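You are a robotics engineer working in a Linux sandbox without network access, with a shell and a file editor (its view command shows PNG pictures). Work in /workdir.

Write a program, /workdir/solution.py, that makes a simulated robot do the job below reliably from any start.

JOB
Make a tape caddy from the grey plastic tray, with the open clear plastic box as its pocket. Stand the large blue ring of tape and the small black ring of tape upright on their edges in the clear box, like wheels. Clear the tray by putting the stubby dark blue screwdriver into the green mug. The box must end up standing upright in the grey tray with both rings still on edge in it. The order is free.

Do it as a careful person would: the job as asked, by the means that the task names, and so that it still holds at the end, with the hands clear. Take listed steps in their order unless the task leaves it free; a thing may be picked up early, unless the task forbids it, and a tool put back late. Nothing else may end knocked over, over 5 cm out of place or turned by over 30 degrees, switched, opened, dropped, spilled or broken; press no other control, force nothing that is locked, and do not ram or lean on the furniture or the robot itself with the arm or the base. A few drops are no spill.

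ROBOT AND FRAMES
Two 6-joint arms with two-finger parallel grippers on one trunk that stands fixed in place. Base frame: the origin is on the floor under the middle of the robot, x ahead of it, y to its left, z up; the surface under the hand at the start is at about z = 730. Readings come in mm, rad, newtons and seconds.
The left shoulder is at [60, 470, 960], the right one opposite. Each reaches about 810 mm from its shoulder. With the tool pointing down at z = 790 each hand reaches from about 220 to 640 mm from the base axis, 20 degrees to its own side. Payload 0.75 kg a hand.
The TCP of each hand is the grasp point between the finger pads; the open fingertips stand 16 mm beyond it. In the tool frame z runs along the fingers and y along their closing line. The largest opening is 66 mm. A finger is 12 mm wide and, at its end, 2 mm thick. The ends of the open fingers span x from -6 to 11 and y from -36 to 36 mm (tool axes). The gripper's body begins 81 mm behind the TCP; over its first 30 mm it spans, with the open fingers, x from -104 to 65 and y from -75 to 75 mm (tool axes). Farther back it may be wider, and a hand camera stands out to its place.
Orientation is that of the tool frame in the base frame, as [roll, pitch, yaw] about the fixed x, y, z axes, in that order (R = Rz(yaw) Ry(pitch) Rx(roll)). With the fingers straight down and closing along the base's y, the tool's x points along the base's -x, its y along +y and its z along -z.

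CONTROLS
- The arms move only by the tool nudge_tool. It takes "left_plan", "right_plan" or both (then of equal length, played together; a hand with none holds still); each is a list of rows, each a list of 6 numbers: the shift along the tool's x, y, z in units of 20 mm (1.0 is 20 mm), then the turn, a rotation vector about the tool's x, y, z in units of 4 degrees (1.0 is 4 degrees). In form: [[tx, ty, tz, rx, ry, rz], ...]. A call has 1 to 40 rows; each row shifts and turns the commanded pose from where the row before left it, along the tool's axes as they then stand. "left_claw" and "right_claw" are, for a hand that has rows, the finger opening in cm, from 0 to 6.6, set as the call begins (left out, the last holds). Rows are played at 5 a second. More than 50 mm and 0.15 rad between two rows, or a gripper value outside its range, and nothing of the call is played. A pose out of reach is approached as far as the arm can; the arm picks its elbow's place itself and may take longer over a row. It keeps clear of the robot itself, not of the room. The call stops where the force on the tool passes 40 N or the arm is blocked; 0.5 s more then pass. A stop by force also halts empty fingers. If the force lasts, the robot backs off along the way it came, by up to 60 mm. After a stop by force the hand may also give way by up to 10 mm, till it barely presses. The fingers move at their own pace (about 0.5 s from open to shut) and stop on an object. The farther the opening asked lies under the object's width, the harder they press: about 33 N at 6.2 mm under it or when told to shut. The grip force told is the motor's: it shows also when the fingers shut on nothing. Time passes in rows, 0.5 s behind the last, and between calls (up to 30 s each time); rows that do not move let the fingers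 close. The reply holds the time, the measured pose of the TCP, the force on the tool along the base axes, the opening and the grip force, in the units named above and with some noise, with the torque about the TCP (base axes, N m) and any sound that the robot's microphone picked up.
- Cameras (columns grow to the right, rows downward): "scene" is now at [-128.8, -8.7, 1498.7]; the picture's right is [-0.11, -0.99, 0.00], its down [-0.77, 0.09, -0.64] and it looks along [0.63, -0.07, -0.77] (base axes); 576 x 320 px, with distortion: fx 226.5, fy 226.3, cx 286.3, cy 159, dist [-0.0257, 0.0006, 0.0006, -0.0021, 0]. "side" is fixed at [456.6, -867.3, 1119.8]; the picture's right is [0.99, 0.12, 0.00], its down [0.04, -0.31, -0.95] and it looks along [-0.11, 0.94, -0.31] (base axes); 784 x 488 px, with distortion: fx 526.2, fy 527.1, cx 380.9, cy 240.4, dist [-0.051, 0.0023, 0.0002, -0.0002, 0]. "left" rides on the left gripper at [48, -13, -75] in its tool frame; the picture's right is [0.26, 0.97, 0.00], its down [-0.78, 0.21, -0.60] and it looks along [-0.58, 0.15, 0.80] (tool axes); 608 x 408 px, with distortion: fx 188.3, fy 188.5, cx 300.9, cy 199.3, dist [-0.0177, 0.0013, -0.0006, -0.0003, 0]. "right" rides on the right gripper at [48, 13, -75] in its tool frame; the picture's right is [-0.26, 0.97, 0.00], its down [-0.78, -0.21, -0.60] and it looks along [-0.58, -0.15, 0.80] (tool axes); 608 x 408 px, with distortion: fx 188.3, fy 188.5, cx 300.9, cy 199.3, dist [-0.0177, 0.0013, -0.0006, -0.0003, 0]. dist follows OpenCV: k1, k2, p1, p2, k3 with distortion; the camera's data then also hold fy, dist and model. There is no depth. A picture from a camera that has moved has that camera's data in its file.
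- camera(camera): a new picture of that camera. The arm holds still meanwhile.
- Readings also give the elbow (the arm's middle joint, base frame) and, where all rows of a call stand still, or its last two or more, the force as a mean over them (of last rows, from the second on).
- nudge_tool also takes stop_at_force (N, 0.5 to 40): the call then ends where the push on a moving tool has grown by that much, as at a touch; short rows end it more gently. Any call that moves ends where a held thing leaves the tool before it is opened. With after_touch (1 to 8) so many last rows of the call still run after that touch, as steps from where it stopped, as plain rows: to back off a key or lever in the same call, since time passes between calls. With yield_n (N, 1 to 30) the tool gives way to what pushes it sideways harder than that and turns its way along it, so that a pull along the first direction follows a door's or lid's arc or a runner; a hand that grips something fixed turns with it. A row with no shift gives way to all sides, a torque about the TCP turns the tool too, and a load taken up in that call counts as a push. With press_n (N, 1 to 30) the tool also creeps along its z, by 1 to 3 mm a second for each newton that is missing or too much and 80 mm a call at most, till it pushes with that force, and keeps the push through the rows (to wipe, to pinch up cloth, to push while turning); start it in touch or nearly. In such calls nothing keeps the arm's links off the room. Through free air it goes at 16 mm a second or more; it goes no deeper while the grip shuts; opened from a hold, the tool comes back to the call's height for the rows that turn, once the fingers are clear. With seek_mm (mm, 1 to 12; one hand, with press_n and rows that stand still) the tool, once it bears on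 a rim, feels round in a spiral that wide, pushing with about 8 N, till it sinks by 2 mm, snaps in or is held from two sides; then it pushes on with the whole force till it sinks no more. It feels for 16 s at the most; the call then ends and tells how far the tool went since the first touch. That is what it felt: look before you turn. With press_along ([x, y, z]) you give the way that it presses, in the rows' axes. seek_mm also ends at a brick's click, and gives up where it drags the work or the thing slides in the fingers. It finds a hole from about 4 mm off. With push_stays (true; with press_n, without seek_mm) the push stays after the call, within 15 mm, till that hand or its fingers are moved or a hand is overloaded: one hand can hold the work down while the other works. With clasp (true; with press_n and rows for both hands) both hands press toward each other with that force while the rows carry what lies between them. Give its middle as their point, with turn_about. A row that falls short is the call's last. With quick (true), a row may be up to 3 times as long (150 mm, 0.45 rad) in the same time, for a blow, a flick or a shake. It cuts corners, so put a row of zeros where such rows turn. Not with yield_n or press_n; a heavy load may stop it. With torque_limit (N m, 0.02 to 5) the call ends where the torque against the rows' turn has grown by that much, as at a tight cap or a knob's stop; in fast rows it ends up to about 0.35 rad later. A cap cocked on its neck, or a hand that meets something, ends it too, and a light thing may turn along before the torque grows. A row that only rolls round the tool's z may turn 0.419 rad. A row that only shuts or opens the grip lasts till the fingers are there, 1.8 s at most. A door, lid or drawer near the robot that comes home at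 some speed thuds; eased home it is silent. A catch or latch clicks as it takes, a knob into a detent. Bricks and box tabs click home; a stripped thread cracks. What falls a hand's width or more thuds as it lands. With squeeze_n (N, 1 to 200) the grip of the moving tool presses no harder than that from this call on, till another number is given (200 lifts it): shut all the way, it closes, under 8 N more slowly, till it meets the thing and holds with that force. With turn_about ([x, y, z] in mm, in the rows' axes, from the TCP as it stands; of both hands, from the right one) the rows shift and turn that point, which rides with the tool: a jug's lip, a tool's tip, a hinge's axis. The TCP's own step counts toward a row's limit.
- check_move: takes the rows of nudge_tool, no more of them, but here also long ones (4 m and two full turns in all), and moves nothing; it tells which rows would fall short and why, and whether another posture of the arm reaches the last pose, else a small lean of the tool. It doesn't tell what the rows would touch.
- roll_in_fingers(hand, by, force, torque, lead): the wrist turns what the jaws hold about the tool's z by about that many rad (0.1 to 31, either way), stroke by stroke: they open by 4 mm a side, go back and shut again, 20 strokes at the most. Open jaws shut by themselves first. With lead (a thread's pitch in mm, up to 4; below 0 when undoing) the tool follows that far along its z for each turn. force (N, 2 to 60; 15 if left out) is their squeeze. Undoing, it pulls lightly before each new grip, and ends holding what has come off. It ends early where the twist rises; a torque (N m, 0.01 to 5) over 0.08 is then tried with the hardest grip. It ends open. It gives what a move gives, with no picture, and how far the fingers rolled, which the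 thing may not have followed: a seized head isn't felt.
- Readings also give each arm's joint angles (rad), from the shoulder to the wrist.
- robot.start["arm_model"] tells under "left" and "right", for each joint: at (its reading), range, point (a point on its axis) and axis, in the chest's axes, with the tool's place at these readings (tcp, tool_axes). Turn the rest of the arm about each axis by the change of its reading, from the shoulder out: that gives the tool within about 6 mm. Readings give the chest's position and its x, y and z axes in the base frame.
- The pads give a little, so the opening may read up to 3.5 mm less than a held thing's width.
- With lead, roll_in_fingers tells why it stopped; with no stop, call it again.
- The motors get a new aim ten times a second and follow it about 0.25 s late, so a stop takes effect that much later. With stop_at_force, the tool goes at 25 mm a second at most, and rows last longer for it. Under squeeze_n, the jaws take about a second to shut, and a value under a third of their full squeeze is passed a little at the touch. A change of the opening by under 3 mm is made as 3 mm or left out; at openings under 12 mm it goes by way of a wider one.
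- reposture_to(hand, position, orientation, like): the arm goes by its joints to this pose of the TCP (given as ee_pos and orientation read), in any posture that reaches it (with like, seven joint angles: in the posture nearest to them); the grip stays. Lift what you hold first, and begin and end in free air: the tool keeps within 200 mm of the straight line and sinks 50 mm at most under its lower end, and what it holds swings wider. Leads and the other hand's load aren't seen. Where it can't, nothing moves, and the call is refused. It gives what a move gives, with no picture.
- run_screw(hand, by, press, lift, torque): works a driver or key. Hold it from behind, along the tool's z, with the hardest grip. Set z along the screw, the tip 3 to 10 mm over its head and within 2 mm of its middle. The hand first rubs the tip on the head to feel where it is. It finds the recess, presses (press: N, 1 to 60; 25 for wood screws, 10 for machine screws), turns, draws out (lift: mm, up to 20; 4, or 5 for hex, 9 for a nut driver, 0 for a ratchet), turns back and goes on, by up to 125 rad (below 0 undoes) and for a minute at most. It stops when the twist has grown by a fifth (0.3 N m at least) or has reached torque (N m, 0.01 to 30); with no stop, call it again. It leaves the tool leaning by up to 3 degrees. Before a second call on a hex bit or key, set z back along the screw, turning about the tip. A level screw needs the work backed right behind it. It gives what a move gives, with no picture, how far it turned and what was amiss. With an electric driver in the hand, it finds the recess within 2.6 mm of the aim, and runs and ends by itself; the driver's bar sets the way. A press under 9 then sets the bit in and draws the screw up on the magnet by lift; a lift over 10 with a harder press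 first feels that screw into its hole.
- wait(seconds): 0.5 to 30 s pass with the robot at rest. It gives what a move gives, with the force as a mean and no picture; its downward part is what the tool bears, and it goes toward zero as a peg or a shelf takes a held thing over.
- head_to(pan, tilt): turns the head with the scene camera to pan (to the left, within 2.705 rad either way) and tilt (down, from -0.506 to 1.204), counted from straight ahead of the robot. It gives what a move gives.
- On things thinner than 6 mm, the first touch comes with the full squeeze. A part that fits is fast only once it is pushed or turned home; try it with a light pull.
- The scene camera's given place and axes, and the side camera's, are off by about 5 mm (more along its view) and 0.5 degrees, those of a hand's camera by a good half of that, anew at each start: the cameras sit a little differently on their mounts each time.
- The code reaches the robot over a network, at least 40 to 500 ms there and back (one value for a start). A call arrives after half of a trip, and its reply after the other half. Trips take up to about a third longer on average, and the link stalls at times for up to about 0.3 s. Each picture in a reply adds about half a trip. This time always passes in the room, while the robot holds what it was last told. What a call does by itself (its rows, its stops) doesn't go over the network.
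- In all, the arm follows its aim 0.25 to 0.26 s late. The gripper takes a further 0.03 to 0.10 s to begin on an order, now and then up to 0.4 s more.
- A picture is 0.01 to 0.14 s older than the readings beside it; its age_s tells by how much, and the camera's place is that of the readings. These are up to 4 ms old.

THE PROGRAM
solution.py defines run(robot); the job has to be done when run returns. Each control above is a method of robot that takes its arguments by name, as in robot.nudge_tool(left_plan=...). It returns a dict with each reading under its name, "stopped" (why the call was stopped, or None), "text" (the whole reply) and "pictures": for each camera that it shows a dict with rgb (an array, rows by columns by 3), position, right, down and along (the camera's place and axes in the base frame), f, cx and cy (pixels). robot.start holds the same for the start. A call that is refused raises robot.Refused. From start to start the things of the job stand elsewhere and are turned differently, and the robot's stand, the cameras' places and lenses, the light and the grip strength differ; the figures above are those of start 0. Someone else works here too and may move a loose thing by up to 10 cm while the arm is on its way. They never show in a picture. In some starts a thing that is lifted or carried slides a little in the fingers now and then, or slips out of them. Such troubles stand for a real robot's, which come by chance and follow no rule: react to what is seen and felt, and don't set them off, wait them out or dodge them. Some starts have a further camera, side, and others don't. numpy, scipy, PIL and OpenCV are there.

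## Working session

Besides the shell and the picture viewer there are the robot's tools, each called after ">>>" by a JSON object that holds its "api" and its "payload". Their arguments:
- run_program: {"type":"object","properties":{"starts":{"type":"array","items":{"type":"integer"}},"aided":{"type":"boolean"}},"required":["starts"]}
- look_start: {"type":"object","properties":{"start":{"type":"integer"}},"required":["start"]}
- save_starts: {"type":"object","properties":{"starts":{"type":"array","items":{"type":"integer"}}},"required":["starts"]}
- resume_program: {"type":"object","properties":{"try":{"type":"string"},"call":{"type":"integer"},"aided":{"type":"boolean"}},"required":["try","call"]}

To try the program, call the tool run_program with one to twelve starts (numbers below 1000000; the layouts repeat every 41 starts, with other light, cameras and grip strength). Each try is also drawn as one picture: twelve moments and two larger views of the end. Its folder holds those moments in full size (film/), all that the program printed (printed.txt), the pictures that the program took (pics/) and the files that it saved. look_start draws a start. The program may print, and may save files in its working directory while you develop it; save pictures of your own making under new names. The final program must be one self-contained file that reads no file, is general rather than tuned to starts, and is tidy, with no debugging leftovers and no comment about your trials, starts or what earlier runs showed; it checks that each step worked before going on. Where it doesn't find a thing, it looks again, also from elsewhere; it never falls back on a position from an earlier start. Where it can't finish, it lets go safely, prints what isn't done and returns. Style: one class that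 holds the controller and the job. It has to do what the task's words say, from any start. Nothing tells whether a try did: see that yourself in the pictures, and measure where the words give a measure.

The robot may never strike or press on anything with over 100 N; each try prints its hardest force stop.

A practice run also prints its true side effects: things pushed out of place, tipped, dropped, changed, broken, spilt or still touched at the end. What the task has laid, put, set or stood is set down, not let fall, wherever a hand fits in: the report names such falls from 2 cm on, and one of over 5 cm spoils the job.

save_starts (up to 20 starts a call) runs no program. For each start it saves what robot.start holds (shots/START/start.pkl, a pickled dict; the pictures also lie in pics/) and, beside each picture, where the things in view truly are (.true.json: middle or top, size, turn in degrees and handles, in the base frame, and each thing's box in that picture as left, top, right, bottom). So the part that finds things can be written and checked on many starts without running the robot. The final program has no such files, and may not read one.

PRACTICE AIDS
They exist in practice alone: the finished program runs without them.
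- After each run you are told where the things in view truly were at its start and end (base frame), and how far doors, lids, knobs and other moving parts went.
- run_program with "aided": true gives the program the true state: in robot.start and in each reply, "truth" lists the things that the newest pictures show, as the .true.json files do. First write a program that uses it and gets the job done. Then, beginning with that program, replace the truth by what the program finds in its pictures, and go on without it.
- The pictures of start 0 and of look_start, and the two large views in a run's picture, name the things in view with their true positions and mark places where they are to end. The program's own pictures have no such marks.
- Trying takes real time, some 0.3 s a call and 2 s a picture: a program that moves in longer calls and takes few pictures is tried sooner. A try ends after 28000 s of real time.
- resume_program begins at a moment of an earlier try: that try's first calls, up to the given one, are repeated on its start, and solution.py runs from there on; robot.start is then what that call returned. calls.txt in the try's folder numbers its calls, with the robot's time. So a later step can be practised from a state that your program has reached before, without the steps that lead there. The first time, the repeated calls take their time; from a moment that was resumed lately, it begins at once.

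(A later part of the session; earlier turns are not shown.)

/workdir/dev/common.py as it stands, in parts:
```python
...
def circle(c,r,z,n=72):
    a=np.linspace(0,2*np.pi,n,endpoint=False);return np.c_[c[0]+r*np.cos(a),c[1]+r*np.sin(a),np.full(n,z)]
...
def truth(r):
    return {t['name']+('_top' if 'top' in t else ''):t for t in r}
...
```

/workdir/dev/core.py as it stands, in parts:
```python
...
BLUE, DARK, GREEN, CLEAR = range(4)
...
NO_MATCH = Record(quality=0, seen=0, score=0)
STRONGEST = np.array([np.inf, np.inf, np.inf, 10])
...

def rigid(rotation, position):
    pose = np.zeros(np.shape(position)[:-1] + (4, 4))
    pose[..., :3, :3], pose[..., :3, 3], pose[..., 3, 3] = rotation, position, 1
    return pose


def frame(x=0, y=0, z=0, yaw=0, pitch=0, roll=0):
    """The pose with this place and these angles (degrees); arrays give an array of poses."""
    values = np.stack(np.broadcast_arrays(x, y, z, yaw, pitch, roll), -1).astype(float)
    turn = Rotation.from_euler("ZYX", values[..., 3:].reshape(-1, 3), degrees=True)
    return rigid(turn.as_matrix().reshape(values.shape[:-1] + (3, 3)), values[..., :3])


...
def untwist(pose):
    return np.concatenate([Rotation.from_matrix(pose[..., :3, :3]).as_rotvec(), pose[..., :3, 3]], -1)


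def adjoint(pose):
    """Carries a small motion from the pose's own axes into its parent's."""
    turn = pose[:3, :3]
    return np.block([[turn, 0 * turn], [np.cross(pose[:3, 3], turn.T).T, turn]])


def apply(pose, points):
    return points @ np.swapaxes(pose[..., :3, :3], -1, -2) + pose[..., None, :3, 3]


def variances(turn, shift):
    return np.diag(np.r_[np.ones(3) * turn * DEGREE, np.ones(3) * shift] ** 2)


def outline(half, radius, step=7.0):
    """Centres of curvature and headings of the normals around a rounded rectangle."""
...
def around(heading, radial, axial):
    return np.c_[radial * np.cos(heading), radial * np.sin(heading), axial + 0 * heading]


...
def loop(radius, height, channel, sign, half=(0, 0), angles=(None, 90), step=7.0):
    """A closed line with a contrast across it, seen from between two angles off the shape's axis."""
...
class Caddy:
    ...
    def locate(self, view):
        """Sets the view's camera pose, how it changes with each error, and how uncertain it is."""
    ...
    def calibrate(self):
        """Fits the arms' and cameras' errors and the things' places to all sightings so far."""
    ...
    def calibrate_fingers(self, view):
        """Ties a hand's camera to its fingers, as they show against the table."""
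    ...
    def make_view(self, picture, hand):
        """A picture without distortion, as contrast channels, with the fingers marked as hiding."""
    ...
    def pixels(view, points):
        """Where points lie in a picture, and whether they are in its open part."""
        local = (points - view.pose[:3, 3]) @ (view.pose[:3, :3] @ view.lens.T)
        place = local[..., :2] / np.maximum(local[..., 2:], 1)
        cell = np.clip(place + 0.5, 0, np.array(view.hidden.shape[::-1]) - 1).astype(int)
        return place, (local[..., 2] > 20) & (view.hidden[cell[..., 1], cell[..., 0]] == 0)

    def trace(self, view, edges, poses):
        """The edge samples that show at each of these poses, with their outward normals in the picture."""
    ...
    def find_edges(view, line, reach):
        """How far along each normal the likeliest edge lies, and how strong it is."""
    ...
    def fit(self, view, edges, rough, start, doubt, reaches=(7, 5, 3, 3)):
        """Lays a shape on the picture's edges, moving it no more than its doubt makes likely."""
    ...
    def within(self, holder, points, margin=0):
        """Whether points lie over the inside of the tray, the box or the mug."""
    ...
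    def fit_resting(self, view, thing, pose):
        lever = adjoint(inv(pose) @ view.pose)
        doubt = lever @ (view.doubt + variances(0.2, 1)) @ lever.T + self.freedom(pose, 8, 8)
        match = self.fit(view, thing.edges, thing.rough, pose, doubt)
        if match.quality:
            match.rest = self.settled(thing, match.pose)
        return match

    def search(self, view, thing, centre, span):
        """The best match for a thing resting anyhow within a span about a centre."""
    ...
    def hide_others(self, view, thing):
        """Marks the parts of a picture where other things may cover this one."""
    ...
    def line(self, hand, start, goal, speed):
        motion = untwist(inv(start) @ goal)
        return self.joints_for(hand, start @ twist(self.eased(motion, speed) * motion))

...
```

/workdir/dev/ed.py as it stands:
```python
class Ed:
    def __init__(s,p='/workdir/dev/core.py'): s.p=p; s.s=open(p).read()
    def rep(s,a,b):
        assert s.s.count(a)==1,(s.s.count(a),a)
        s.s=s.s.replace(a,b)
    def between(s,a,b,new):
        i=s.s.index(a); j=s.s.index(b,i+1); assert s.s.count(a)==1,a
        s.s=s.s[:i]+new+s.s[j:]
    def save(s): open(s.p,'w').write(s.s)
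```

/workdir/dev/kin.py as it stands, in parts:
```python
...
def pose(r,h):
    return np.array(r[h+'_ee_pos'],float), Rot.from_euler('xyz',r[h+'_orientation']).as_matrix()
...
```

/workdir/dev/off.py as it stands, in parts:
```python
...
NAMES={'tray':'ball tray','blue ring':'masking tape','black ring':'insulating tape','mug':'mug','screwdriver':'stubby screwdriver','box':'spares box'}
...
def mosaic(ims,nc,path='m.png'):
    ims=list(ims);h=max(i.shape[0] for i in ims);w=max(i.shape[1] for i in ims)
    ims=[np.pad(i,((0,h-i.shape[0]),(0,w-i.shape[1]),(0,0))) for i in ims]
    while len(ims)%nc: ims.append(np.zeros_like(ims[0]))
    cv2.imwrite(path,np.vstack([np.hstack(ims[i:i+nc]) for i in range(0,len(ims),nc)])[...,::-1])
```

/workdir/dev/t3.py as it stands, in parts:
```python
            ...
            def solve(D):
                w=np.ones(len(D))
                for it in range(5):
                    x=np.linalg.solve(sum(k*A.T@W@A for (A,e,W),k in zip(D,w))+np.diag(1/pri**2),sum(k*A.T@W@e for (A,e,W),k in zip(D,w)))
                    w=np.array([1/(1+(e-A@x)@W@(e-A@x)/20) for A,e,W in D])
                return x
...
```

View /workdir/dev/m.png

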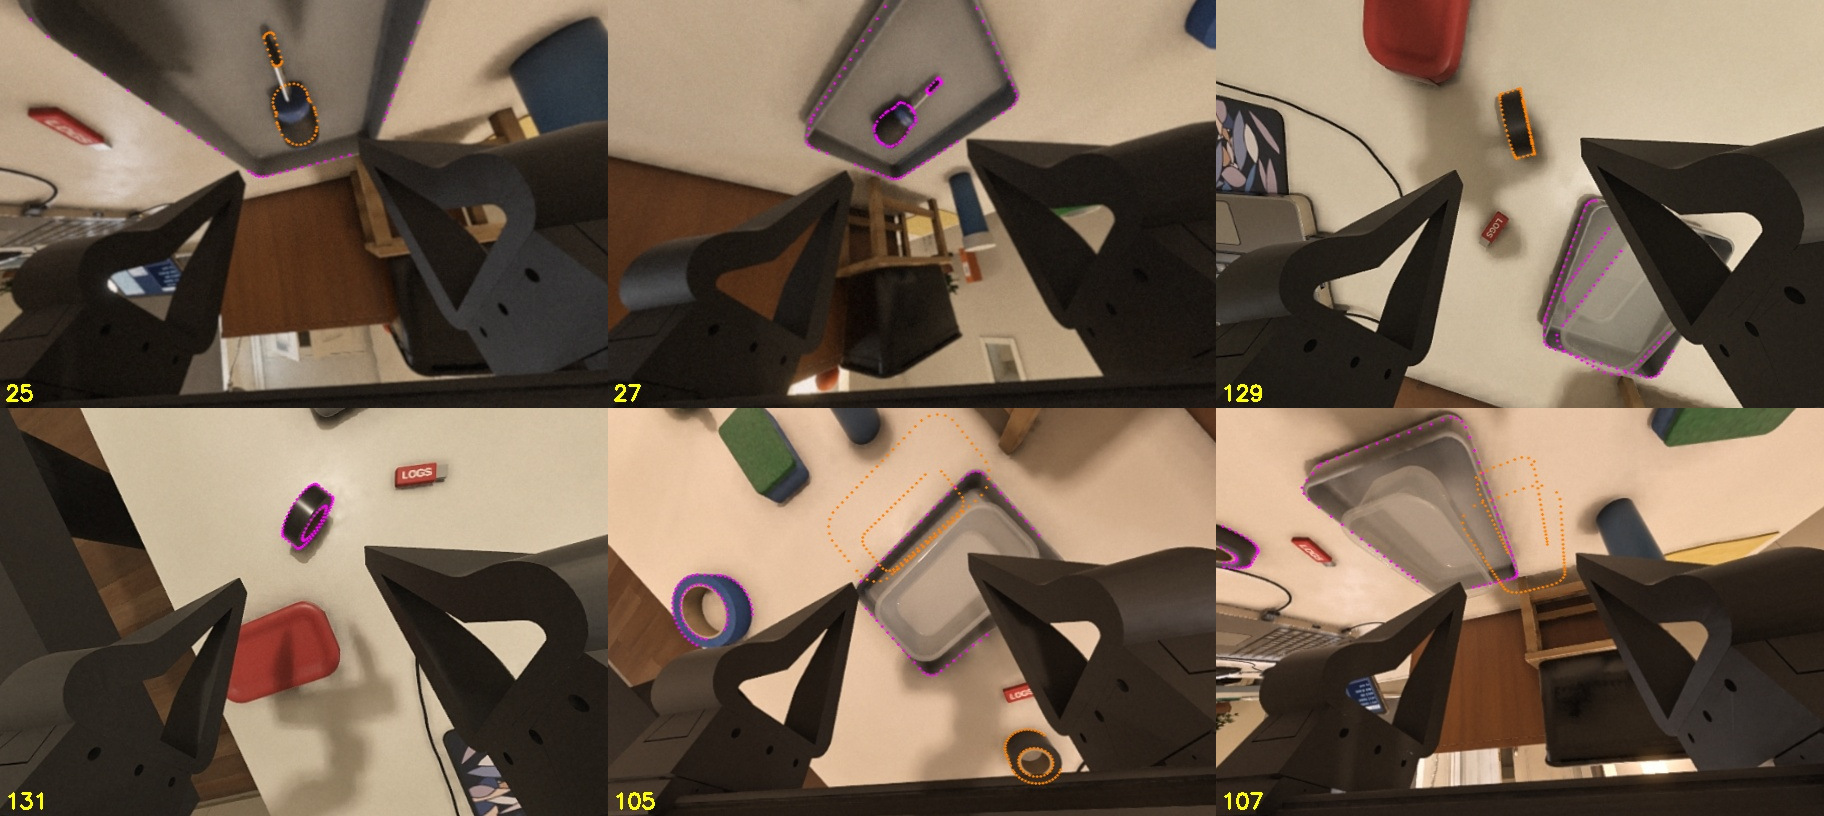

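```bash
cd /workdir/dev; cat > bench.py <<'EOF'
"""Builds data/RUN.pkl: every picture of a run with a camera pose tied to the truth."""
import sys,os,pickle,glob,numpy as np,cv2
sys.path.insert(0,'/workdir/dev')
from core import *
from off import NAMES
def true_poses(tr):
    out={}
    for t in tr or []:
        for k,n in NAMES.items():
            if t['name']!=n or ('top' in t)!=(k=='tray'): continue
            c=np.array(t.get('centre',t.get('top')),float); y=t.get('yaw',0); tl=t.get('tilt',0) or 0; foot=t.get('foot_top_z',[730])[0]
            if k=='tray': out[k]=(frame(c[0],c[1],730,y+90),True)
            elif k=='mug': out[k]=(frame(c[0]-19*np.cos(np.radians(y)),c[1]-19*np.sin(np.radians(y)),730),tl<2)
            elif k=='box': out[k]=(frame(c[0],c[1],foot if foot<736 else c[2]-30.5,y),tl<2 and foot<736)
            elif k=='screwdriver': out[k]=(frame(*c,yaw=y+180,pitch=90),tl<3 and c[2]<752)
            else:
                r,w=(55.8,25) if 'blue' in k else (31,19)
                if tl<45 or tl>135: out[k]=(frame(*c),min(tl,180-tl)<2 and c[2]<730+w/2+9)
                else: out[k]=(frame(*c,yaw=y+90,pitch=90),abs(tl-90)<3 and c[2]<730+r+10)
    return out
class Fake:
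    def __init__(s,start): s.start=start
def pic(p): return {**p,'rgb':cv2.imdecode(p['rgb'],1)} if p['rgb'].ndim<3 else p
def build(run):
    L=pickle.load(open(run+'/log.pkl','rb')); job=Caddy(Fake(L[0][2])); rows=[]
    for n,(name,k,r) in enumerate(L):
        if 'right_ee_pos' in r: job.reading=r
        if name!='camera': continue
        cam=k['camera']; hand={'left':job.left,'right':job.right,'scene':None}[cam]; T=true_poses(r.get('truth'))
        view=job.make_view(pic(r['pictures'][cam]),hand)
        if hand and not hand.aligned and view.width>60: hand.aligned=job.calibrate_fingers(view)
        for th in job.things: th.pose=T[th.name][0] if th.name in T else None
        for th in (job.tray,job.blue,job.black,job.mug):
            if th.name not in T or not T[th.name][1] or (hand and view.width<62 and th is not job.tray): continue
            job.hide_others(view,th); m=job.fit_resting(view,th,th.pose)
            if m.quality<.75 or m.seen<.4:
                m=job.search(view,th,th.pose[:2,3],(30,30)) if len(rows)<14 else NO_MATCH
            if m.quality>.75 and m.seen>.4:
                P=th.pose.copy()
                free=np.array([.4,.4,.5]) if th is job.tray or abs(P[2,2])<.5 else np.array([.4,.4,200])
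                V=variances(free,.6)
                if abs(P[2,2])<.5: P=min([P@frame(pitch=a) for a in (0,180)],key=lambda Q:-Q[:3,2]@m.pose[:3,2]); V=variances(np.array([1,1,200]),.6)
                if th is job.tray: P=min([P@frame(yaw=a) for a in (0,180)],key=lambda Q:-Q[:3,0]@m.pose[:3,0])
                else: d=inv(P)@m.pose; P=P@frame(yaw=np.degrees(np.arctan2(d[1,0],d[0,0])))
                if P[:3,2]@m.pose[:3,2]<.9: continue
                lever=adjoint(inv(m.pose)@view.pose); wob=lever@variances(.15,.8)@lever.T+V; I=m.information*.3*m.quality**4
                W=np.linalg.solve(np.eye(6)+I@wob,I); sl=-lever@view.slopes; miss=m.pull-untwist(inv(m.pose)@P)
                job.sightings.append((view.slots,sl,miss+sl@job.errors[view.slots],W)); job.calibrate(); job.locate(view)
        rows.append(dict(n=n,cam=cam,picture=r['pictures'][cam],truth=T,reading={k:v for k,v in job.reading.items() if k not in('pictures','truth','text')},raw=r.get('truth')))
    start={k:v for k,v in L[0][2].items() if k!='truth'}
    pickle.dump(dict(start=start,errors=job.errors,covariance=job.covariance,whites=job.whites,rows=rows),open('/workdir/data/%s.pkl'%os.path.basename(run),'wb'))
    print(run,len(rows),len(job.sightings),flush=True)
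def load(name):
    D=pickle.load(open('/workdir/data/%s.pkl'%name,'rb')); job=Caddy(Fake(D['start'])); job.errors,job.covariance,job.whites=D['errors'],D['covariance'],D['whites']
    return job,D['rows']
def view_of(job,row):
    job.reading=row['reading']; hand={'left':job.left,'right':job.right,'scene':None}[row['cam']]
    for th in job.things: th.pose=row['truth'][th.name][0] if th.name in row['truth'] else None
    return job.make_view(pic(row['picture']),hand)
def names(): return sorted(os.path.basename(f)[:-4] for f in glob.glob('/workdir/data/*.pkl'))
def undist(view,row): p=pic(row['picture']); return cv2.undistort(p['rgb'],view.lens,np.array(p['dist']))
if __name__=='__main__':
    for r in sys.argv[1:]: build(r.rstrip('/'))
EOF
mkdir -p ../data; export OMP_NUM_THREADS=1; time (ls -d ../runs/010* ../runs/011* | xargs -n 5 -P 2 python3 bench.py)
```

```text
../runs/011_start5 35 41
../runs/010_start0 49 47
../runs/011_start6 49 51
../runs/010_start1 47 54
../runs/011_start2 49 51
../runs/011_start7 66 82
../runs/011_start3 55 63
../runs/011_start8 49 61
../runs/011_start9 12 23
../runs/011_start4 42 53
real	0m18.283s
user	0m33.928s
sys	0m0.671s
```

```bash
cd /workdir/dev; cat > v1.py <<'EOF'
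from bench import *
from off import mosaic
import random
random.seed(int(sys.argv[2])); mode=sys.argv[1]; c=[]
for nm in names():
    job,rows=load(nm)
    for r in rows:
        T=r['truth']
        if r['cam']=='scene' or 'box' not in T or not T['box'][1]: continue
        P=T['box'][0]
        if (P[2,3]>732)!=(mode=='tray'): continue
        p=r['picture']; d=P[:3,3]+[0,0,30]-p['position']
        if norm(d)<300 and d@p['along']/norm(d)>.8 and d@p['down']/norm(d)<-.05: c.append((nm,r['n']))
print(len(c)); ims=[]
for nm,n in random.sample(c,8):
    job,rows=load(nm); r=[x for x in rows if x['n']==n][0]; v=view_of(job,r); P=job.box.pose
    im=undist(v,r).astype(np.float32)/job.whites[r['cam']]
    u=job.pixels(v,apply(P,job.box.edges[:,:3]))[0]; m=(u.min(0)+u.max(0))/2; s=440/(np.ptp(u,axis=0).max()+20)
    M=np.array([[s,0,225-s*m[0]],[0,s,225-s*m[1]]]); im=np.clip((cv2.warpAffine(im,M,(450,450),flags=cv2.INTER_CUBIC)-.25)*300,0,255).astype(np.uint8)
    for q in job.pixels(v,apply(P,np.vstack([loop(24.4,60,0,1,(57,21),step=20)[:,:3],loop(15,2,0,1,(54,18),step=20)[:,:3]])))[0]: cv2.circle(im,tuple(((M@[*q,1])*16).astype(int)),16,(255,0,255),-1,cv2.LINE_AA,4)
    cv2.putText(im,'%s %d'%(nm,n),(5,20),0,.6,(255,255,0),2); ims.append(im)
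mosaic(ims,4,'m.png')
EOF
python3 v1.py tray 1
```

```text
35
```

View /workdir/dev/m.png

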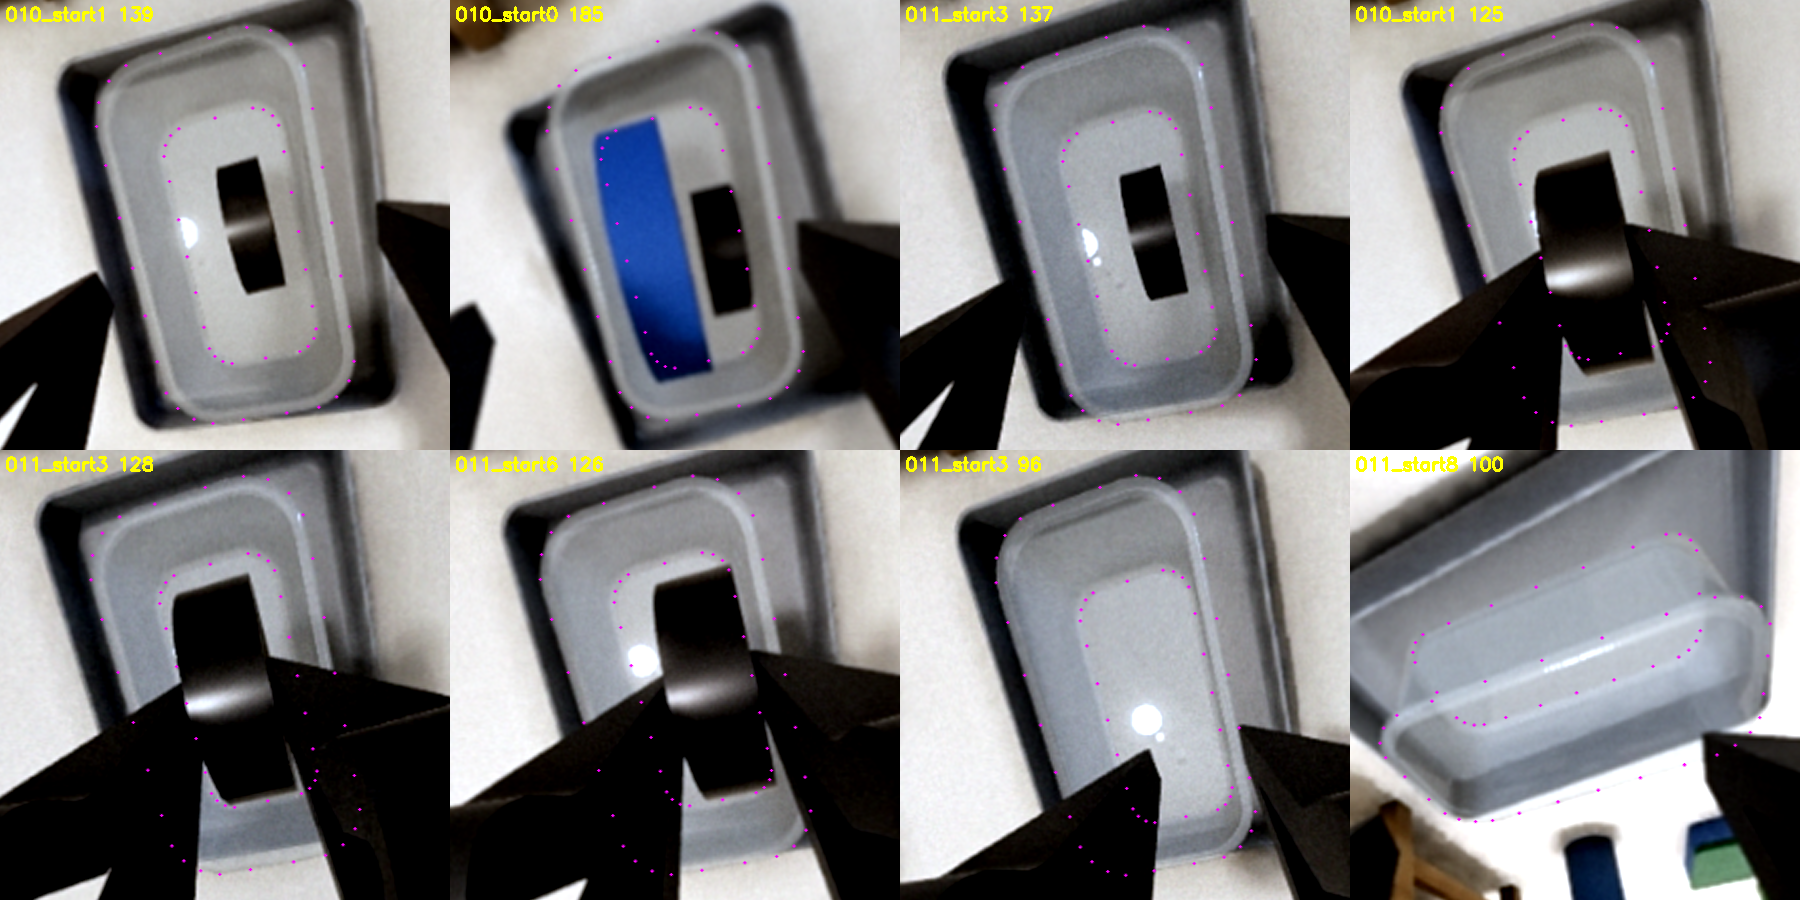

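```bash
cd /workdir/dev; sed -i 's/-.25)\*300/-LO)*GAIN/' v1.py; sed -i 's/^random.seed/LO,GAIN=(.25,300) if sys.argv[1]=="tray" else (.5,450)\nrandom.seed/' v1.py; python3 v1.py table 1
```

```text
34
```

View /workdir/dev/m.png

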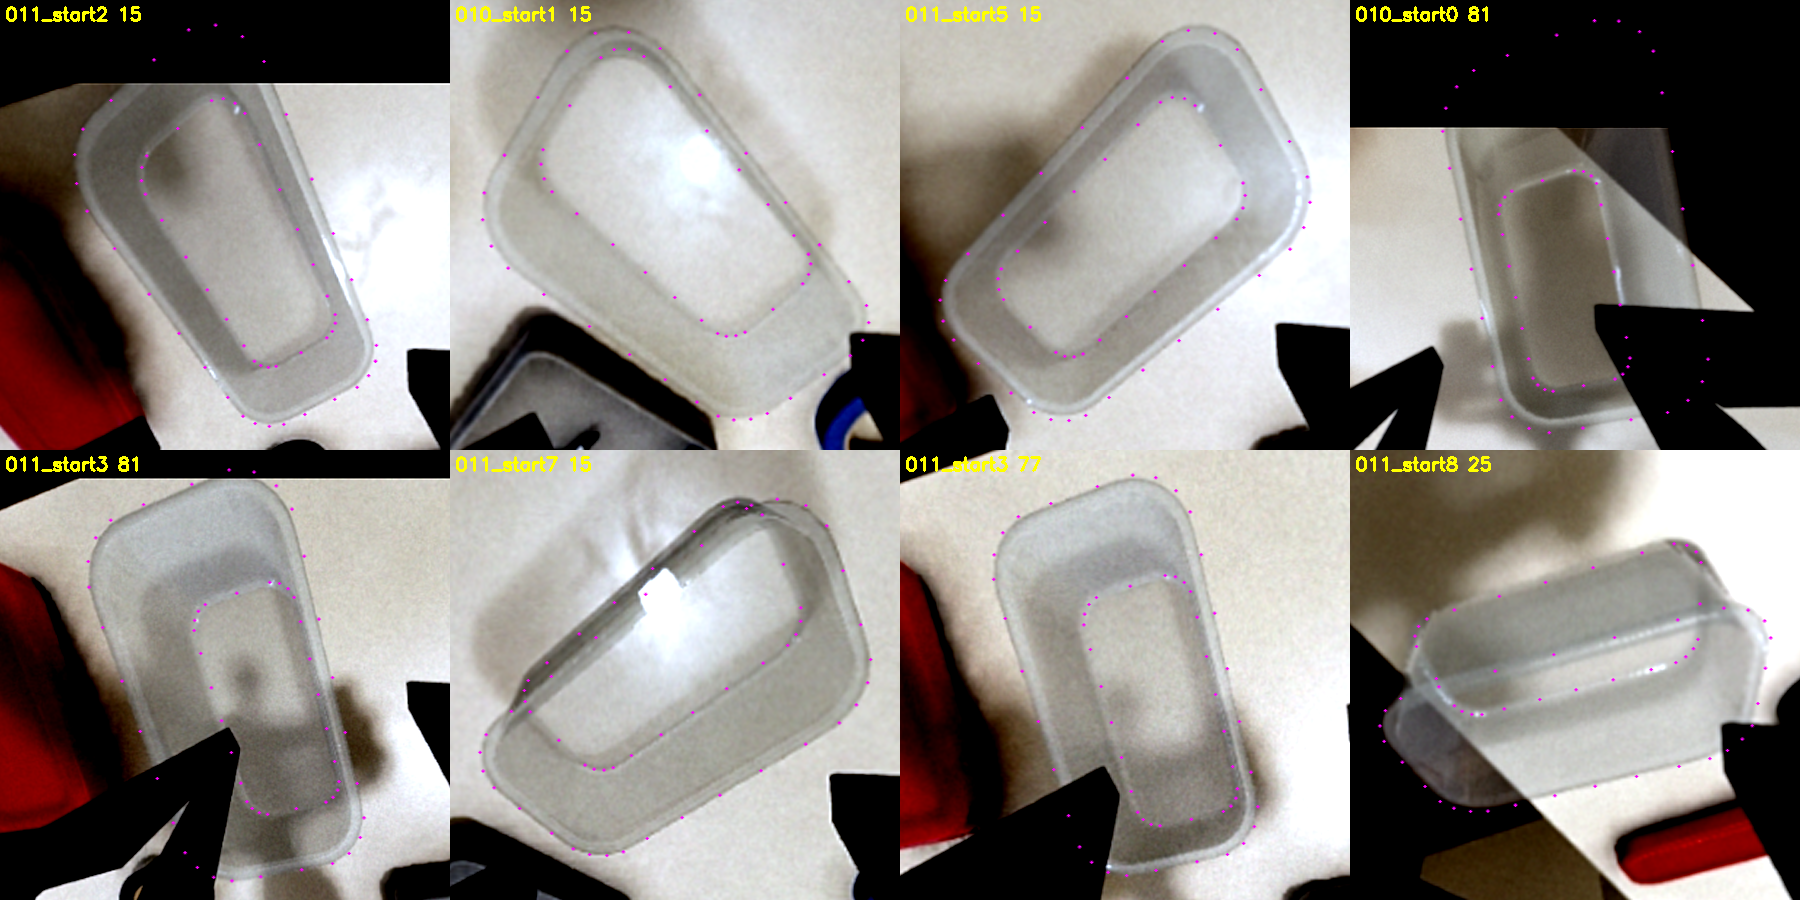

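```bash
cd /workdir/dev; cat > v2.py <<'EOF'
from bench import *
import core
core.STRONGEST[3]=np.inf
# polarity-free refinement, then profiles
def fe(view,line,reach):
    a=Caddy.find_edges(view,line,reach); l=Record(**{**vars(line),'sign':-line.sign}); b=Caddy.find_edges(view,l,reach)
    free=np.abs(line.sign)<.99; sc=lambda x:x[1]/(x[1]+1.5)*(1-.5*(x[0]/reach)**2); k=free&(sc(b)>sc(a))
    return np.where(k,b[0],a[0]),np.where(k,b[1],a[1])
E=np.vstack([loop(24,60,CLEAR,.98,(57,21),(-89,20)),loop(14,2,CLEAR,-1,(54,18),(-25,22))])
out=[]
for nm in names():
    job,rows=load(nm); job.find_edges=fe
    for r in rows:
        T=r['truth']
        if r['cam']=='scene' or 'box' not in T or not T['box'][1]: continue
        P=T['box'][0]; p=r['picture']; d=P[:3,3]+[0,0,30]-p['position']
        if norm(d)>330 or d@p['along']/norm(d)<.6: continue
        v=view_of(job,r); job.hide_others(v,job.box)
        m=job.fit(v,E,1,P,variances(.4,1.0),(3,3,2))
        if m.seen<.35: continue
        light=np.exp(-v.channels[...,3]*.008)-.05
        for kind,(rad,h,half) in enumerate([(24,60,(57,21)),(14,2,(54,18))]):
            c,hd,_=outline(half,rad); n=around(hd,1,0); pts=np.c_[c,0*hd]+around(hd,rad,h); eye=(inv(m.pose)@v.pose[:,3])[:3]-pts
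            ang=np.degrees(np.arctan2((eye*n).sum(1),eye[:,2])); off=np.arange(-14,10.1,1)
            u,sh=job.pixels(v,apply(m.pose,(pts[:,None]+off[:,None]*n[:,None]).reshape(-1,3))); u=u.reshape(len(pts),-1,2); sh=sh.reshape(len(pts),-1).all(1)
            prof=cv2.remap(light.astype(np.float32),u.astype(np.float32),None,cv2.INTER_LINEAR); ppm=norm(u[:,-1]-u[:,0],axis=1)/24
            for i in np.nonzero(sh)[0]: out.append(np.r_[kind,P[2,3]>732,ang[i],ppm[i],prof[i]])
out=np.array(out); np.save('prof.npy',out)
np.set_printoptions(linewidth=220,precision=0,suppress=True)
print('offset',np.arange(-14,10.1,1))
for kind in (0,1):
  for a0,a1 in ((-70,-35),(-35,-10),(-10,10),(10,25),(25,70)):
    for b0,b1 in ((0,.35),(.35,.55),(.55,.7),(.7,.85),(.85,2)):
        bg=out[:,4+19]; k=(out[:,0]==kind)&(out[:,2]>a0)&(out[:,2]<=a1)&(bg>b0)&(bg<=b1)&(out[:,3]>.7)
        if k.sum()>40: print('rim floor'.split()[kind],(a0,a1),'bg%.2f'%np.median(bg[k]),'n%4d'%k.sum(),' '.join('%3d'%x for x in np.round(100*np.median(out[k,4:]-bg[k,None],0))[2:22]))
EOF
python3 v2.py
```

```text
offset [-14. -13. -12. -11. -10.  -9.  -8.  -7.  -6.  -5.  -4.  -3.  -2.  -1.   0.   1.   2.   3.   4.   5.   6.   7.   8.   9.  10.]
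rim (-70, -35) bg0.25 n 187  35  35  35  33  29  28  30  31  31  28  25  22  16   6   4   3   1   0  -1  -1
rim (-70, -35) bg0.45 n  62   9  10  10  11  14  17  20  21  22  23  22  19  17  16  14   9   3   0  -2  -2
rim (-70, -35) bg0.62 n  45  -8  -7  -7  -6  -3   2   7  11  13  13  10   8   7   6   5   3   1   0  -1  -2
rim (-70, -35) bg0.78 n  62 -21 -20 -20 -18 -17 -14 -12 -12  -8  -5  -3  -2  -3  -3  -2   0   0   0   0   0
rim (-70, -35) bg0.96 n 329 -10 -10 -10  -9  -8  -8  -8  -8  -9  -9 -11 -10  -7  -2  -1   0   0   0   0   0
rim (-35, -10) bg0.28 n 270  44  44  43  43  43  43  44  45  45  43  39  32  20   8   2   0   0   0   0   1
rim (-35, -10) bg0.44 n 288  26  25  24  23  22  22  24  25  27  26  24  19  11   3  -2  -2  -1   0   1   4
rim (-35, -10) bg0.62 n 151   5   5   4   4   4   4   6   9  12  12  11   8   4   1   0   0   0   0   0   0
rim (-35, -10) bg0.78 n 182 -10 -11 -11 -11 -12 -10  -9  -7  -6  -6  -7  -6  -6  -4  -3  -2  -1   0   1   2
rim (-35, -10) bg0.97 n 589 -14 -14 -14 -13 -13 -12 -10  -8  -7  -7  -8  -8  -5  -2  -1   0   0   0   0   0
rim (-10, 10) bg0.65 n 210  10   9   9   8   7   7   7   9  13  15  14  12   8   3   1   1   0   0   0  -1
rim (-10, 10) bg0.75 n 180   4   3   2   1   0   0   0   2   7   8   8   7   4   2   0   0   0   0   0   0
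rim (-10, 10) bg0.97 n 342 -15 -15 -15 -15 -15 -15 -13 -10  -6  -5  -5  -6  -6  -3  -1   0   0   0   0   0
rim (10, 25) bg0.81 n  83   4   4   4   4   4   5   4   3   4   5   5   4   2   1  -1  -1   0   0   0   0
rim (10, 25) bg0.92 n  72 -10 -10 -10 -10 -10 -10  -9  -9  -8  -7  -7  -8  -8  -6  -5  -2  -1   0   0   0
rim (25, 70) bg0.64 n 271  11  11  11  11  11  12  12  11  10   9   8   6   3   1   0   0   0   0   0   0
rim (25, 70) bg0.76 n 217  10  10   9   9   9   8   7   7   7   8   8   7   5   2   1   0   0   0   0   0
rim (25, 70) bg0.89 n  79   6   6   6   6   6   5   2   0  -2  -3  -3  -3  -4  -5  -3  -2  -1   0   0   0
floor (-70, -35) bg0.78 n 172  -1  -1  -2  -2  -2  -2  -3  -3  -3  -3  -3  -3  -3  -3  -3  -2  -1   0   0   0
floor (-70, -35) bg0.90 n  63  -4  -5  -5  -4  -4  -5  -5  -4  -4  -4  -3  -2  -1  -1  -1  -1  -1   0   0  -1
floor (-35, -10) bg0.66 n 247  10  10  10  10  10  10  10   9   9   9   9   8   8   6   5   3   1   0  -1  -1
floor (-35, -10) bg0.77 n 695   8   8   8   7   7   7   7   7   7   6   6   6   5   5   4   3   1   0  -1  -1
floor (-35, -10) bg0.90 n 330   6   6   6   6   5   5   5   5   5   4   4   3   3   3   2   1   1   0  -1  -1
floor (-10, 10) bg0.66 n 152  10  10  10  10  10  10  10  10  10  10  10   9   8   6   4   2   1   0   0  -1
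floor (-10, 10) bg0.78 n 508   7   7   7   6   6   6   6   5   6   6   5   4   3   2   2   1   0   0   0   0
floor (-10, 10) bg0.89 n 289   5   4   4   3   2   3   3   2   2   2   1   0  -2  -3  -3  -2  -1   0   0   1
floor (10, 25) bg0.62 n  67   9  10  10  10  10  11  11  11  10   8   7   4   4   3   2   1   1   0  -1  -1
floor (10, 25) bg0.80 n  59   3   2   2   3   5   6   5   4   3   2  -1  -6  -8  -9  -9  -7  -4   0   3   5
floor (10, 25) bg0.89 n 122  -5  -5  -5  -5  -5  -5  -5  -7 -10 -13 -15 -17 -17 -16 -14 -10  -4   0   2   2
floor (25, 70) bg0.54 n  43  10  10  10  10  10  10  10   9   9   8   9   9   9   7   4   2   1   0  -1  -1
floor (25, 70) bg0.60 n 184   7   7   7   7   7   7   7   7   7   6   6   5   5   4   3   1   1   0  -1  -1
floor (25, 70) bg0.76 n  52   7   7   7   7   7   7   7   7   7   5   3   2   2   2   2   1   0   0   0   0
floor (25, 70) bg0.92 n 115 -13 -14 -14 -14 -14 -14 -14 -14 -14 -15 -15 -15 -14 -12  -9  -6  -3   0   1   2
```

```bash
cd /workdir/dev; cat > b1.py <<'EOF'
"""tracking / false-match benchmark: b1.py thing [false]"""
from bench import *
from multiprocessing import Pool
import core
def cases(nm,name,false,tweak=None):
    job,rows=load(nm); rng=np.random.default_rng(0); th=[t for t in job.things if t.name.startswith(name)][0]; out=[]
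    if tweak: tweak(job,th)
    for r in rows:
        T=r['truth']
        if th.name not in T or not T[th.name][1]: continue
        P=T[th.name][0]; p=r['picture']; d=P[:3,3]+[0,0,20]-p['position']; scene=r['cam']=='scene'
        if not scene and (norm(d)>330 or d@p['along']/norm(d)<.6): continue
        v=view_of(job,r); job.hide_others(v,th); l=job.trace(v,th.edges,P[None])
        if l.shown.mean()<.4: continue
        S=frame(*(P[:3,3]+[*rng.normal(0,2.5,2),0]),yaw=rng.normal(0,2))@rigid(P[:3,:3],np.zeros(3))
        m=job.fit_resting(v,th,S)
        if not m.quality: continue
        e=m.pose[:3,3]-P[:3,3]; k=0 if abs(P[2,2])>.5 else 2
        a=(np.degrees(np.arctan2(m.pose[1,k],m.pose[0,k])-np.arctan2(P[1,k],P[0,k]))+90)%180-90 if (k==2 or th.name in('box','tray')) else 0
        holder=th.name!='tray' and bool(job.within(job.tray,P[:3,3]))
        kind=('scene' if scene else 'hand')+('-in' if holder else '')+('-up' if 'ring' in th.name and k==2 else '')
        fq=se=-1
        if false:
            s=job.search(v,th,P[:2,3]+rng.normal(0,10,2),(130,130)); se=norm(s.pose[:2,3]-P[:2,3]) if s.quality else 99
            fits=[]; f0=job.fit_resting
            job.fit_resting=lambda *a:(fits.append(f0(*a)) or fits[-1])
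            for c in (P[:2,3],P[:2,3]+[200,0],P[:2,3]+[0,200],P[:2,3]-[0,200]): job.search(v,th,c,(100,100))
            del job.fit_resting
            fq=max([0]+[f.quality for f in fits if f.seen>.65 and norm(f.pose[:2,3]-P[:2,3])>12])
        out.append((kind,nm,r['n'],m.quality,m.seen,norm(e[:2]),abs(a),fq,se))
    return out
def report(out,worst=3):
    for kind in sorted({o[0] for o in out}):
        o=[x for x in out if x[0]==kind]; A=np.array([x[3:] for x in o]); pc=lambda c,q:' '.join('%.2f'%x for x in np.percentile(A[:,c],q))
        print('%-11s n%3d Q'%(kind,len(o)),pc(0,[0,10,50]),'| err',pc(2,[50,90,100]),'| ang',pc(3,[50,90,100]),*(('| false',pc(4,[50,90,100]),'miss',(A[:,5]>8).sum()) if A[0,4]>=0 else ()),'|',' '.join('%s:%d'%(x[1].replace('_start','.'),x[2]) for x in sorted(o,key=lambda x:x[3])[:worst]))
def go(name,false=False,tweak=None):
    with Pool(2) as p: out=sum(p.starmap(cases,[(n,name,false,tweak) for n in names()]),[])
    report(out); return out
if __name__=='__main__':
    for n in sys.argv[1].split(','): print('==',n); go(n,len(sys.argv)>2)
EOF
export OMP_NUM_THREADS=1; time python3 b1.py box,scr,bla,blu,mug,tray
```

```text
== box
hand        n 53 Q 0.34 0.49 0.66 | err 1.56 5.45 7.99 | ang 0.42 2.12 6.94 | 011.9:19 011.6:51 011.5:25
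hand-in     n 46 Q 0.32 0.37 0.50 | err 5.53 7.29 9.04 | ang 0.56 3.76 5.84 | 010.0:132 010.0:100 011.2:153
scene       n 12 Q 0.53 0.60 0.79 | err 2.13 4.34 5.01 | ang 0.47 1.73 3.53 | 011.3:4 011.4:4 011.4:66
scene-in    n  5 Q 0.33 0.34 0.41 | err 3.17 3.61 3.88 | ang 4.16 4.83 4.90 | 011.5:109 011.3:174 011.7:193
== scr
hand        n 27 Q 0.65 0.71 0.89 | err 1.30 3.52 5.36 | ang 1.55 1.92 2.22 | 011.2:49 011.4:87 011.3:53
hand-in     n 60 Q 0.51 0.58 0.71 | err 1.84 4.09 5.18 | ang 1.35 2.56 3.70 | 010.0:33 011.2:32 011.4:41
scene-in    n 12 Q 0.78 0.83 0.91 | err 1.76 2.88 3.52 | ang 1.02 3.22 4.07 | 011.6:4 011.6:19 011.4:66
== bla
hand        n 61 Q 0.60 0.93 0.99 | err 1.04 1.94 2.38 | ang 0.00 0.00 0.00 | 011.4:60 011.7:105 011.7:19
hand-in-up  n 13 Q 0.65 0.69 0.81 | err 0.79 1.48 2.05 | ang 0.21 0.45 0.60 | 011.8:170 011.2:151 010.0:188
hand-up     n 50 Q 0.56 0.68 0.74 | err 0.64 1.05 2.02 | ang 0.30 0.66 1.05 | 011.7:169 011.7:189 011.7:149
scene       n 13 Q 0.69 0.70 0.72 | err 1.71 2.42 2.48 | ang 0.00 0.00 0.00 | 011.6:19 011.6:4 010.1:4
scene-in-up n  1 Q 0.69 0.69 0.69 | err 3.93 3.93 3.93 | ang 1.21 1.21 1.21 | 011.3:174
scene-up    n  3 Q 0.83 0.84 0.85 | err 1.59 1.73 1.76 | ang 0.43 0.63 0.68 | 011.7:151 011.7:179 011.7:193
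== blu
hand        n 77 Q 0.87 0.96 1.00 | err 0.77 1.26 1.97 | ang 0.00 0.00 0.00 | 010.0:98 010.1:145 011.2:12
hand-in-up  n  5 Q 0.77 0.78 0.98 | err 0.83 1.76 1.78 | ang 0.28 0.48 0.52 | 010.0:185 010.0:188 010.1:182
hand-up     n 19 Q 0.65 0.74 0.98 | err 0.87 1.80 2.15 | ang 0.36 0.78 1.37 | 010.0:165 011.8:168 011.3:160
scene       n 16 Q 0.85 0.98 1.00 | err 1.01 1.79 2.08 | ang 0.00 0.00 0.00 | 010.1:4 011.6:19 011.6:4
scene-up    n  1 Q 0.55 0.55 0.55 | err 4.65 4.65 4.65 | ang 5.52 5.52 5.52 | 011.3:174
== mug
hand        n 31 Q 0.34 0.73 0.87 | err 1.00 2.71 9.33 | ang 0.00 0.00 0.00 | 011.3:6 010.1:38 011.4:79
scene       n 17 Q 0.60 0.65 0.76 | err 2.02 3.65 4.31 | ang 0.00 0.00 0.00 | 011.6:19 010.0:4 011.2:4
== tray
hand        n121 Q 0.58 0.78 0.93 | err 1.09 2.95 5.55 | ang 0.18 0.65 2.18 | 010.0:90 010.0:100 010.1:93
scene       n 17 Q 0.98 1.00 1.00 | err 1.45 2.12 2.61 | ang 0.17 0.28 0.37 | 011.6:4 010.0:4 010.1:4
real	0m24.477s
user	0m43.356s
sys	0m1.469s
```

```bash
cd /workdir/dev; python3 - <<'EOF'
from ed import Ed
e=Ed()
e.rep("BLUE, DARK, GREEN, CLEAR = range(4)","BLUE, DARK, GREEN, FAINT, HAZE = range(5)")
e.rep("STRONGEST = np.array([np.inf, np.inf, np.inf, 10])","STRONGEST = np.array([np.inf, np.inf, np.inf, 10, 14])")
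e.between('''        Record(name="box"''','''    ]


def finger_lines''','''        Record(name="box", rests=[(frame(), 180)], tint=(FAINT, -99), sure=0.4, rough=1.0,
               edges=np.vstack([loop(22.8, 60, HAZE, 1, (57, 21), (-89, 20)),
                                loop(22.3, 61, FAINT, -1, (57, 21), (25, 89)),
                                loop(17, 61, FAINT, 1, (57, 21), (-70, 10)),
                                loop(15.5, 2, FAINT, -1, (54, 18), (-35, 15)),
                                loop(16.5, 2, HAZE, 1, (54, 18), (12, 89))])),
''')
e.rep('''        view.channels = np.dstack([(blue - red) / (light + 0.35) / 0.075, -light / 0.07,
                                   (green - (red + blue) / 2) / (light + 0.15) / 0.05, -np.log(light + 0.05) / 0.008])
''','''        view.channels = np.dstack([(blue - red) / (light + 0.35) / 0.075, -light / 0.07,
                                   (green - (red + blue) / 2) / (light + 0.15) / 0.05, -np.log(light + 0.05) / 0.008,
                                   -np.log(np.abs(light - 0.8) + 0.2) / 0.024])
''')
e.rep("(line.channel != CLEAR)","(line.channel < FAINT)")
e.rep("maps = np.zeros((4, 16)","maps = np.zeros((5, 16)")
e.save()
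EOF
export OMP_NUM_THREADS=1; time python3 b1.py box f
```

```text
== box
hand        n 51 Q 0.51 0.58 0.62 | err 2.38 4.91 13.96 | ang 0.67 2.80 4.59 | false 0.48 0.57 0.65 miss 3 | 011.4:39 010.1:21 011.8:21
hand-in     n 45 Q 0.50 0.55 0.67 | err 1.57 4.92 7.45 | ang 0.76 3.28 4.63 | false 0.47 0.52 0.63 miss 18 | 011.5:100 011.6:95 011.8:131
scene       n 12 Q 0.58 0.63 0.75 | err 1.64 3.19 3.98 | ang 0.60 2.32 2.63 | false 0.51 0.58 0.59 miss 0 | 011.4:4 011.7:4 011.8:4
scene-in    n  5 Q 0.49 0.49 0.50 | err 3.96 4.16 4.20 | ang 0.93 1.74 2.01 | false 0.51 0.59 0.63 miss 3 | 011.7:179 011.7:151 011.7:193
real	2m19.541s
user	4m20.667s
sys	0m11.942s
```

```bash
cd /workdir/dev; cat > v3.py <<'EOF'
# refined box poses (dense matched filter) and learned mean gradient profiles
from bench import *
from multiprocessing import Pool
from scipy.optimize import minimize
LOOPS=[(22.8,60,(57,21)),(15.5,2,(54,18))]
OFF=np.arange(-14,8.1,1.)
def geom(P,v):
    G=[]
    for rad,h,half in LOOPS:
        c,hd,_=outline(half,rad,3); n=around(hd,1,0); pts=np.c_[c,0*hd]+around(hd,rad,h); eye=(inv(P)@v.pose[:,3])[:3]-pts
        G.append((pts,n,np.degrees(np.arctan2((eye*n).sum(1),eye[:,2]))))
    return G
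def prof(job,v,light,P,pts,n,off):
    u,sh=job.pixels(v,apply(P,(pts[:,None]+off[:,None]*n[:,None]).reshape(-1,3))); u=u.reshape(len(pts),-1,2)
    return cv2.remap(light,u.astype(np.float32),None,cv2.INTER_LINEAR),sh.reshape(len(pts),-1).all(1),norm(u[:,-1]-u[:,0],axis=1)/np.ptp(off)
def one(nm):
    job,rows=load(nm); out=[]
    for r in rows:
        T=r['truth']
        if r['cam']=='scene' or 'box' not in T or not T['box'][1]: continue
        P=T['box'][0]; p=r['picture']; d=P[:3,3]+[0,0,30]-p['position']
        if norm(d)>330 or d@p['along']/norm(d)<.6: continue
        v=view_of(job,r); job.hide_others(v,job.box); light=(np.exp(-v.channels[...,3]*.008)-.05).astype(np.float32); G=geom(P,v)
        def score(x):
            Q=P@frame(x[0],x[1],0,x[2]); s=0
            L,sh,_=prof(job,v,light,Q,*G[0][:2],np.array([-8.5,-3,2.5])); a=G[0][2]; bg=L[:,2]
            s+=np.sum((np.tanh((L[:,1]-bg)/.05)*np.clip((.83-bg)/.1,-1,1)+.7*np.tanh((L[:,1]-L[:,0])/.04))[sh&(a<12)])+np.sum(np.tanh((L[:,1]-bg)/.05)[sh&(a>25)])
            L,sh,_=prof(job,v,light,Q,*G[1][:2],np.array([-3,3.])); a=G[1][2]
            s+=np.sum(np.tanh((L[:,0]-L[:,1])/.04)[sh&(a<10)&(a>-35)])
            return -s+2*(x[0]**2+x[1]**2)/2+4*x[2]**2
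        x=minimize(score,np.zeros(3),method='Powell',options=dict(xtol=.05,ftol=1e-3)).x; Q=P@frame(x[0],x[1],0,x[2])
        for kind,(pts,n,a) in enumerate(G):
            L,sh,ppm=prof(job,v,light,Q,pts,n,OFF)
            for i in np.nonzero(sh)[0]: out.append(np.r_[kind,P[2,3]>732,a[i],ppm[i],x[:2],L[i]])
    return out
if __name__=='__main__':
    with Pool(2) as p: out=np.array(sum(p.map(one,names()),[]))
    np.save('prof.npy',out); print('shift rms',np.sqrt((out[:,4:6]**2).mean(0)))
    print(' '*26,' '.join('%3d'%x for x in OFF[1:-1]))
    for kind in (0,1):
      for tray in (0,1):
        for a0,a1 in ((-75,-50),(-50,-30),(-30,-15),(-15,0),(0,10),(10,20),(20,35),(35,70)):
            k=(out[:,0]==kind)&(out[:,1]==tray)&(out[:,2]>a0)&(out[:,2]<=a1)&(out[:,3]>.5)
            if k.sum()<60: continue
            L=out[k,6:]; g=(L[:,:-2]-L[:,2:])/2
            print('%5s %s %4d..%3d n%4d'%('rim floor'.split()[kind],'TBL tray'.split()[tray][:3],a0,a1,k.sum()),' '.join('%3d'%x for x in np.round(100*np.tanh(g/.01).mean(0))))
EOF
export OMP_NUM_THREADS=1; time python3 v3.py
```

```text
shift rms [1.19 1.26]
                           -13 -12 -11 -10  -9  -8  -7  -6  -5  -4  -3  -2  -1   0   1   2   3   4   5   6   7
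  rim TBL  -75..-50 n 323  -3  -5  -9 -13  -8  -1   2   7  11  22  29  32  41  40  37  32   3  -8  -6  -5   4
  rim TBL  -50..-30 n1164   8   6   3  -3 -15 -33 -41 -32 -15   5  35  56  42  -6 -32 -35 -20  -4   9  12  12
  rim TBL  -30..-15 n1155  -8 -10 -10 -12 -17 -28 -49 -67 -70 -53  -4  48  49   0 -39 -42 -24   0  12  16  16
  rim TBL  -15..  0 n1029  35  31  24  15   5  -4 -16 -36 -68 -82 -65 -11  46  47   3 -36 -40 -26 -14 -11  -8
  rim TBL    0.. 10 n 699  32  35  34  31  32  36  40  12 -31 -49 -55 -45  17  63  20 -31 -33 -15  -6 -10 -17
  rim TBL   10.. 20 n 221  -2  -3  -3  -1  -1  -2   5  26  40  35  21  -5  -2  24  44  32  -4  -9 -28 -48 -37
  rim TBL   20.. 35 n 502   4   5   5   8  15  27  36  37  20  -2 -22 -15  11  39  40  24 -11 -31 -24  -6   4
  rim TBL   35.. 70 n 564  -3  -5  -5   1  24  48  53  35  -9 -26 -10  47  73  76  67  48  14  -7 -10 -14 -17
  rim tra  -75..-50 n 310 -22 -23 -31 -48 -64 -71 -69 -56 -15  17  26  24  26  30  45  49  55  57  54  37  22
  rim tra  -50..-30 n 840  17  18  16   7  -9 -24 -47 -71 -62 -44  -3  24  32  11 -12 -21 -15   3   3   7   9
  rim tra  -30..-15 n1535  24  27  29  28  26  23   5 -39 -74 -78 -54   8  56  67  63  51  32   7 -16 -31 -41
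  rim tra  -15..  0 n 718  41  39  34  24  15   7  -2 -30 -78 -84 -76 -29  60  94  92  80  65  45  25  16  13
  rim tra    0.. 10 n 207   7   6   7  16  25  23  17  10 -21 -30 -27 -15  26  59  70  70  58  29  25  24  22
  rim tra   20.. 35 n 700   2   3   2  -3 -17 -36 -51 -45 -10  15  30  48  79  94  96  77  27  -2  -9  -8  -4
  rim tra   35.. 70 n 313  -5 -12 -23 -36 -50 -59 -45 -34 -29  -2  32  48  62  78  73  57  44  28  16   9   5
floor TBL  -75..-50 n 215  -1   3   1  -1  -4  -8 -12 -13  -9   5  18  42  39  20   0 -22 -30 -27 -16   7  28
floor TBL  -50..-30 n1016   3   2   2   2   2   5   7   5  -2 -10 -19 -23 -15   0  11  23  33  43  43  32  22
floor TBL  -30..-15 n1587  14  15  16  15  15  16  16  15  14  13  17  24  37  45  47  47  42  30  14  -1  -9
floor TBL  -15..  0 n1345  10  10  11  12  12  11  11  12  16  24  36  51  61  60  49  33  20   8  -4 -11 -15
floor TBL    0.. 10 n 877  22  26  30  31  30  28  25  25  25  39  57  55  30  -3 -29 -37 -52 -51 -38 -21  10
floor TBL   10.. 20 n 313  23   7  -7 -14 -11   9  23  33  46  64  71  45  -2 -44 -86 -90 -87 -78 -54 -26  -8
floor TBL   20.. 35 n 663   4  -4 -17 -22 -19  -9   7  20  23  20   6 -21 -43 -61 -71 -72 -66 -54 -40 -22  -8
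floor TBL   35.. 70 n 261  42  42  36  27  18  12  -2 -37 -60 -68 -66 -76 -81 -83 -85 -86 -79 -62 -43 -30 -19
floor tra  -75..-50 n 130  -6  -7  -6   2   9   9   5   1  -2  -3  -2   1   0  -5 -12 -17 -16 -14  -9   0  10
floor tra  -50..-30 n 967  10  10  12  14  16  16  15  13  12  12  10   7   7   7  -1  -9  -7   3  24  50  57
floor tra  -30..-15 n 692   5   5   7   9   9  10  11  13  18  29  42  52  57  64  76  86  87  79  61  36  15
floor tra  -15..  0 n 868  -1   0   0   1   1   3   5   9  18  34  56  71  79  83  86  86  77  63  45  28  17
floor tra    0.. 10 n 222  -2   0   2   6   9  10   8   8  18  42  68  81  84  70  50  14 -14 -26 -20 -10  25
floor tra   10.. 20 n  64   7   7  11  21  29  28  17   2   0  21  38  42  54  56  63  66  63  65  56  31  -8
floor tra   20.. 35 n 887 -15 -16 -13  -6   6  23  38  44  32  18  27  53  67  64  54  40  32  31  34  36  37
floor tra   35.. 70 n 141   0  -1   2   9  21  38  45  33  15  16  35  47  52  63  71  56  48  46  47  48  50
real	0m7.319s
user	0m12.312s
sys	0m0.436s
```

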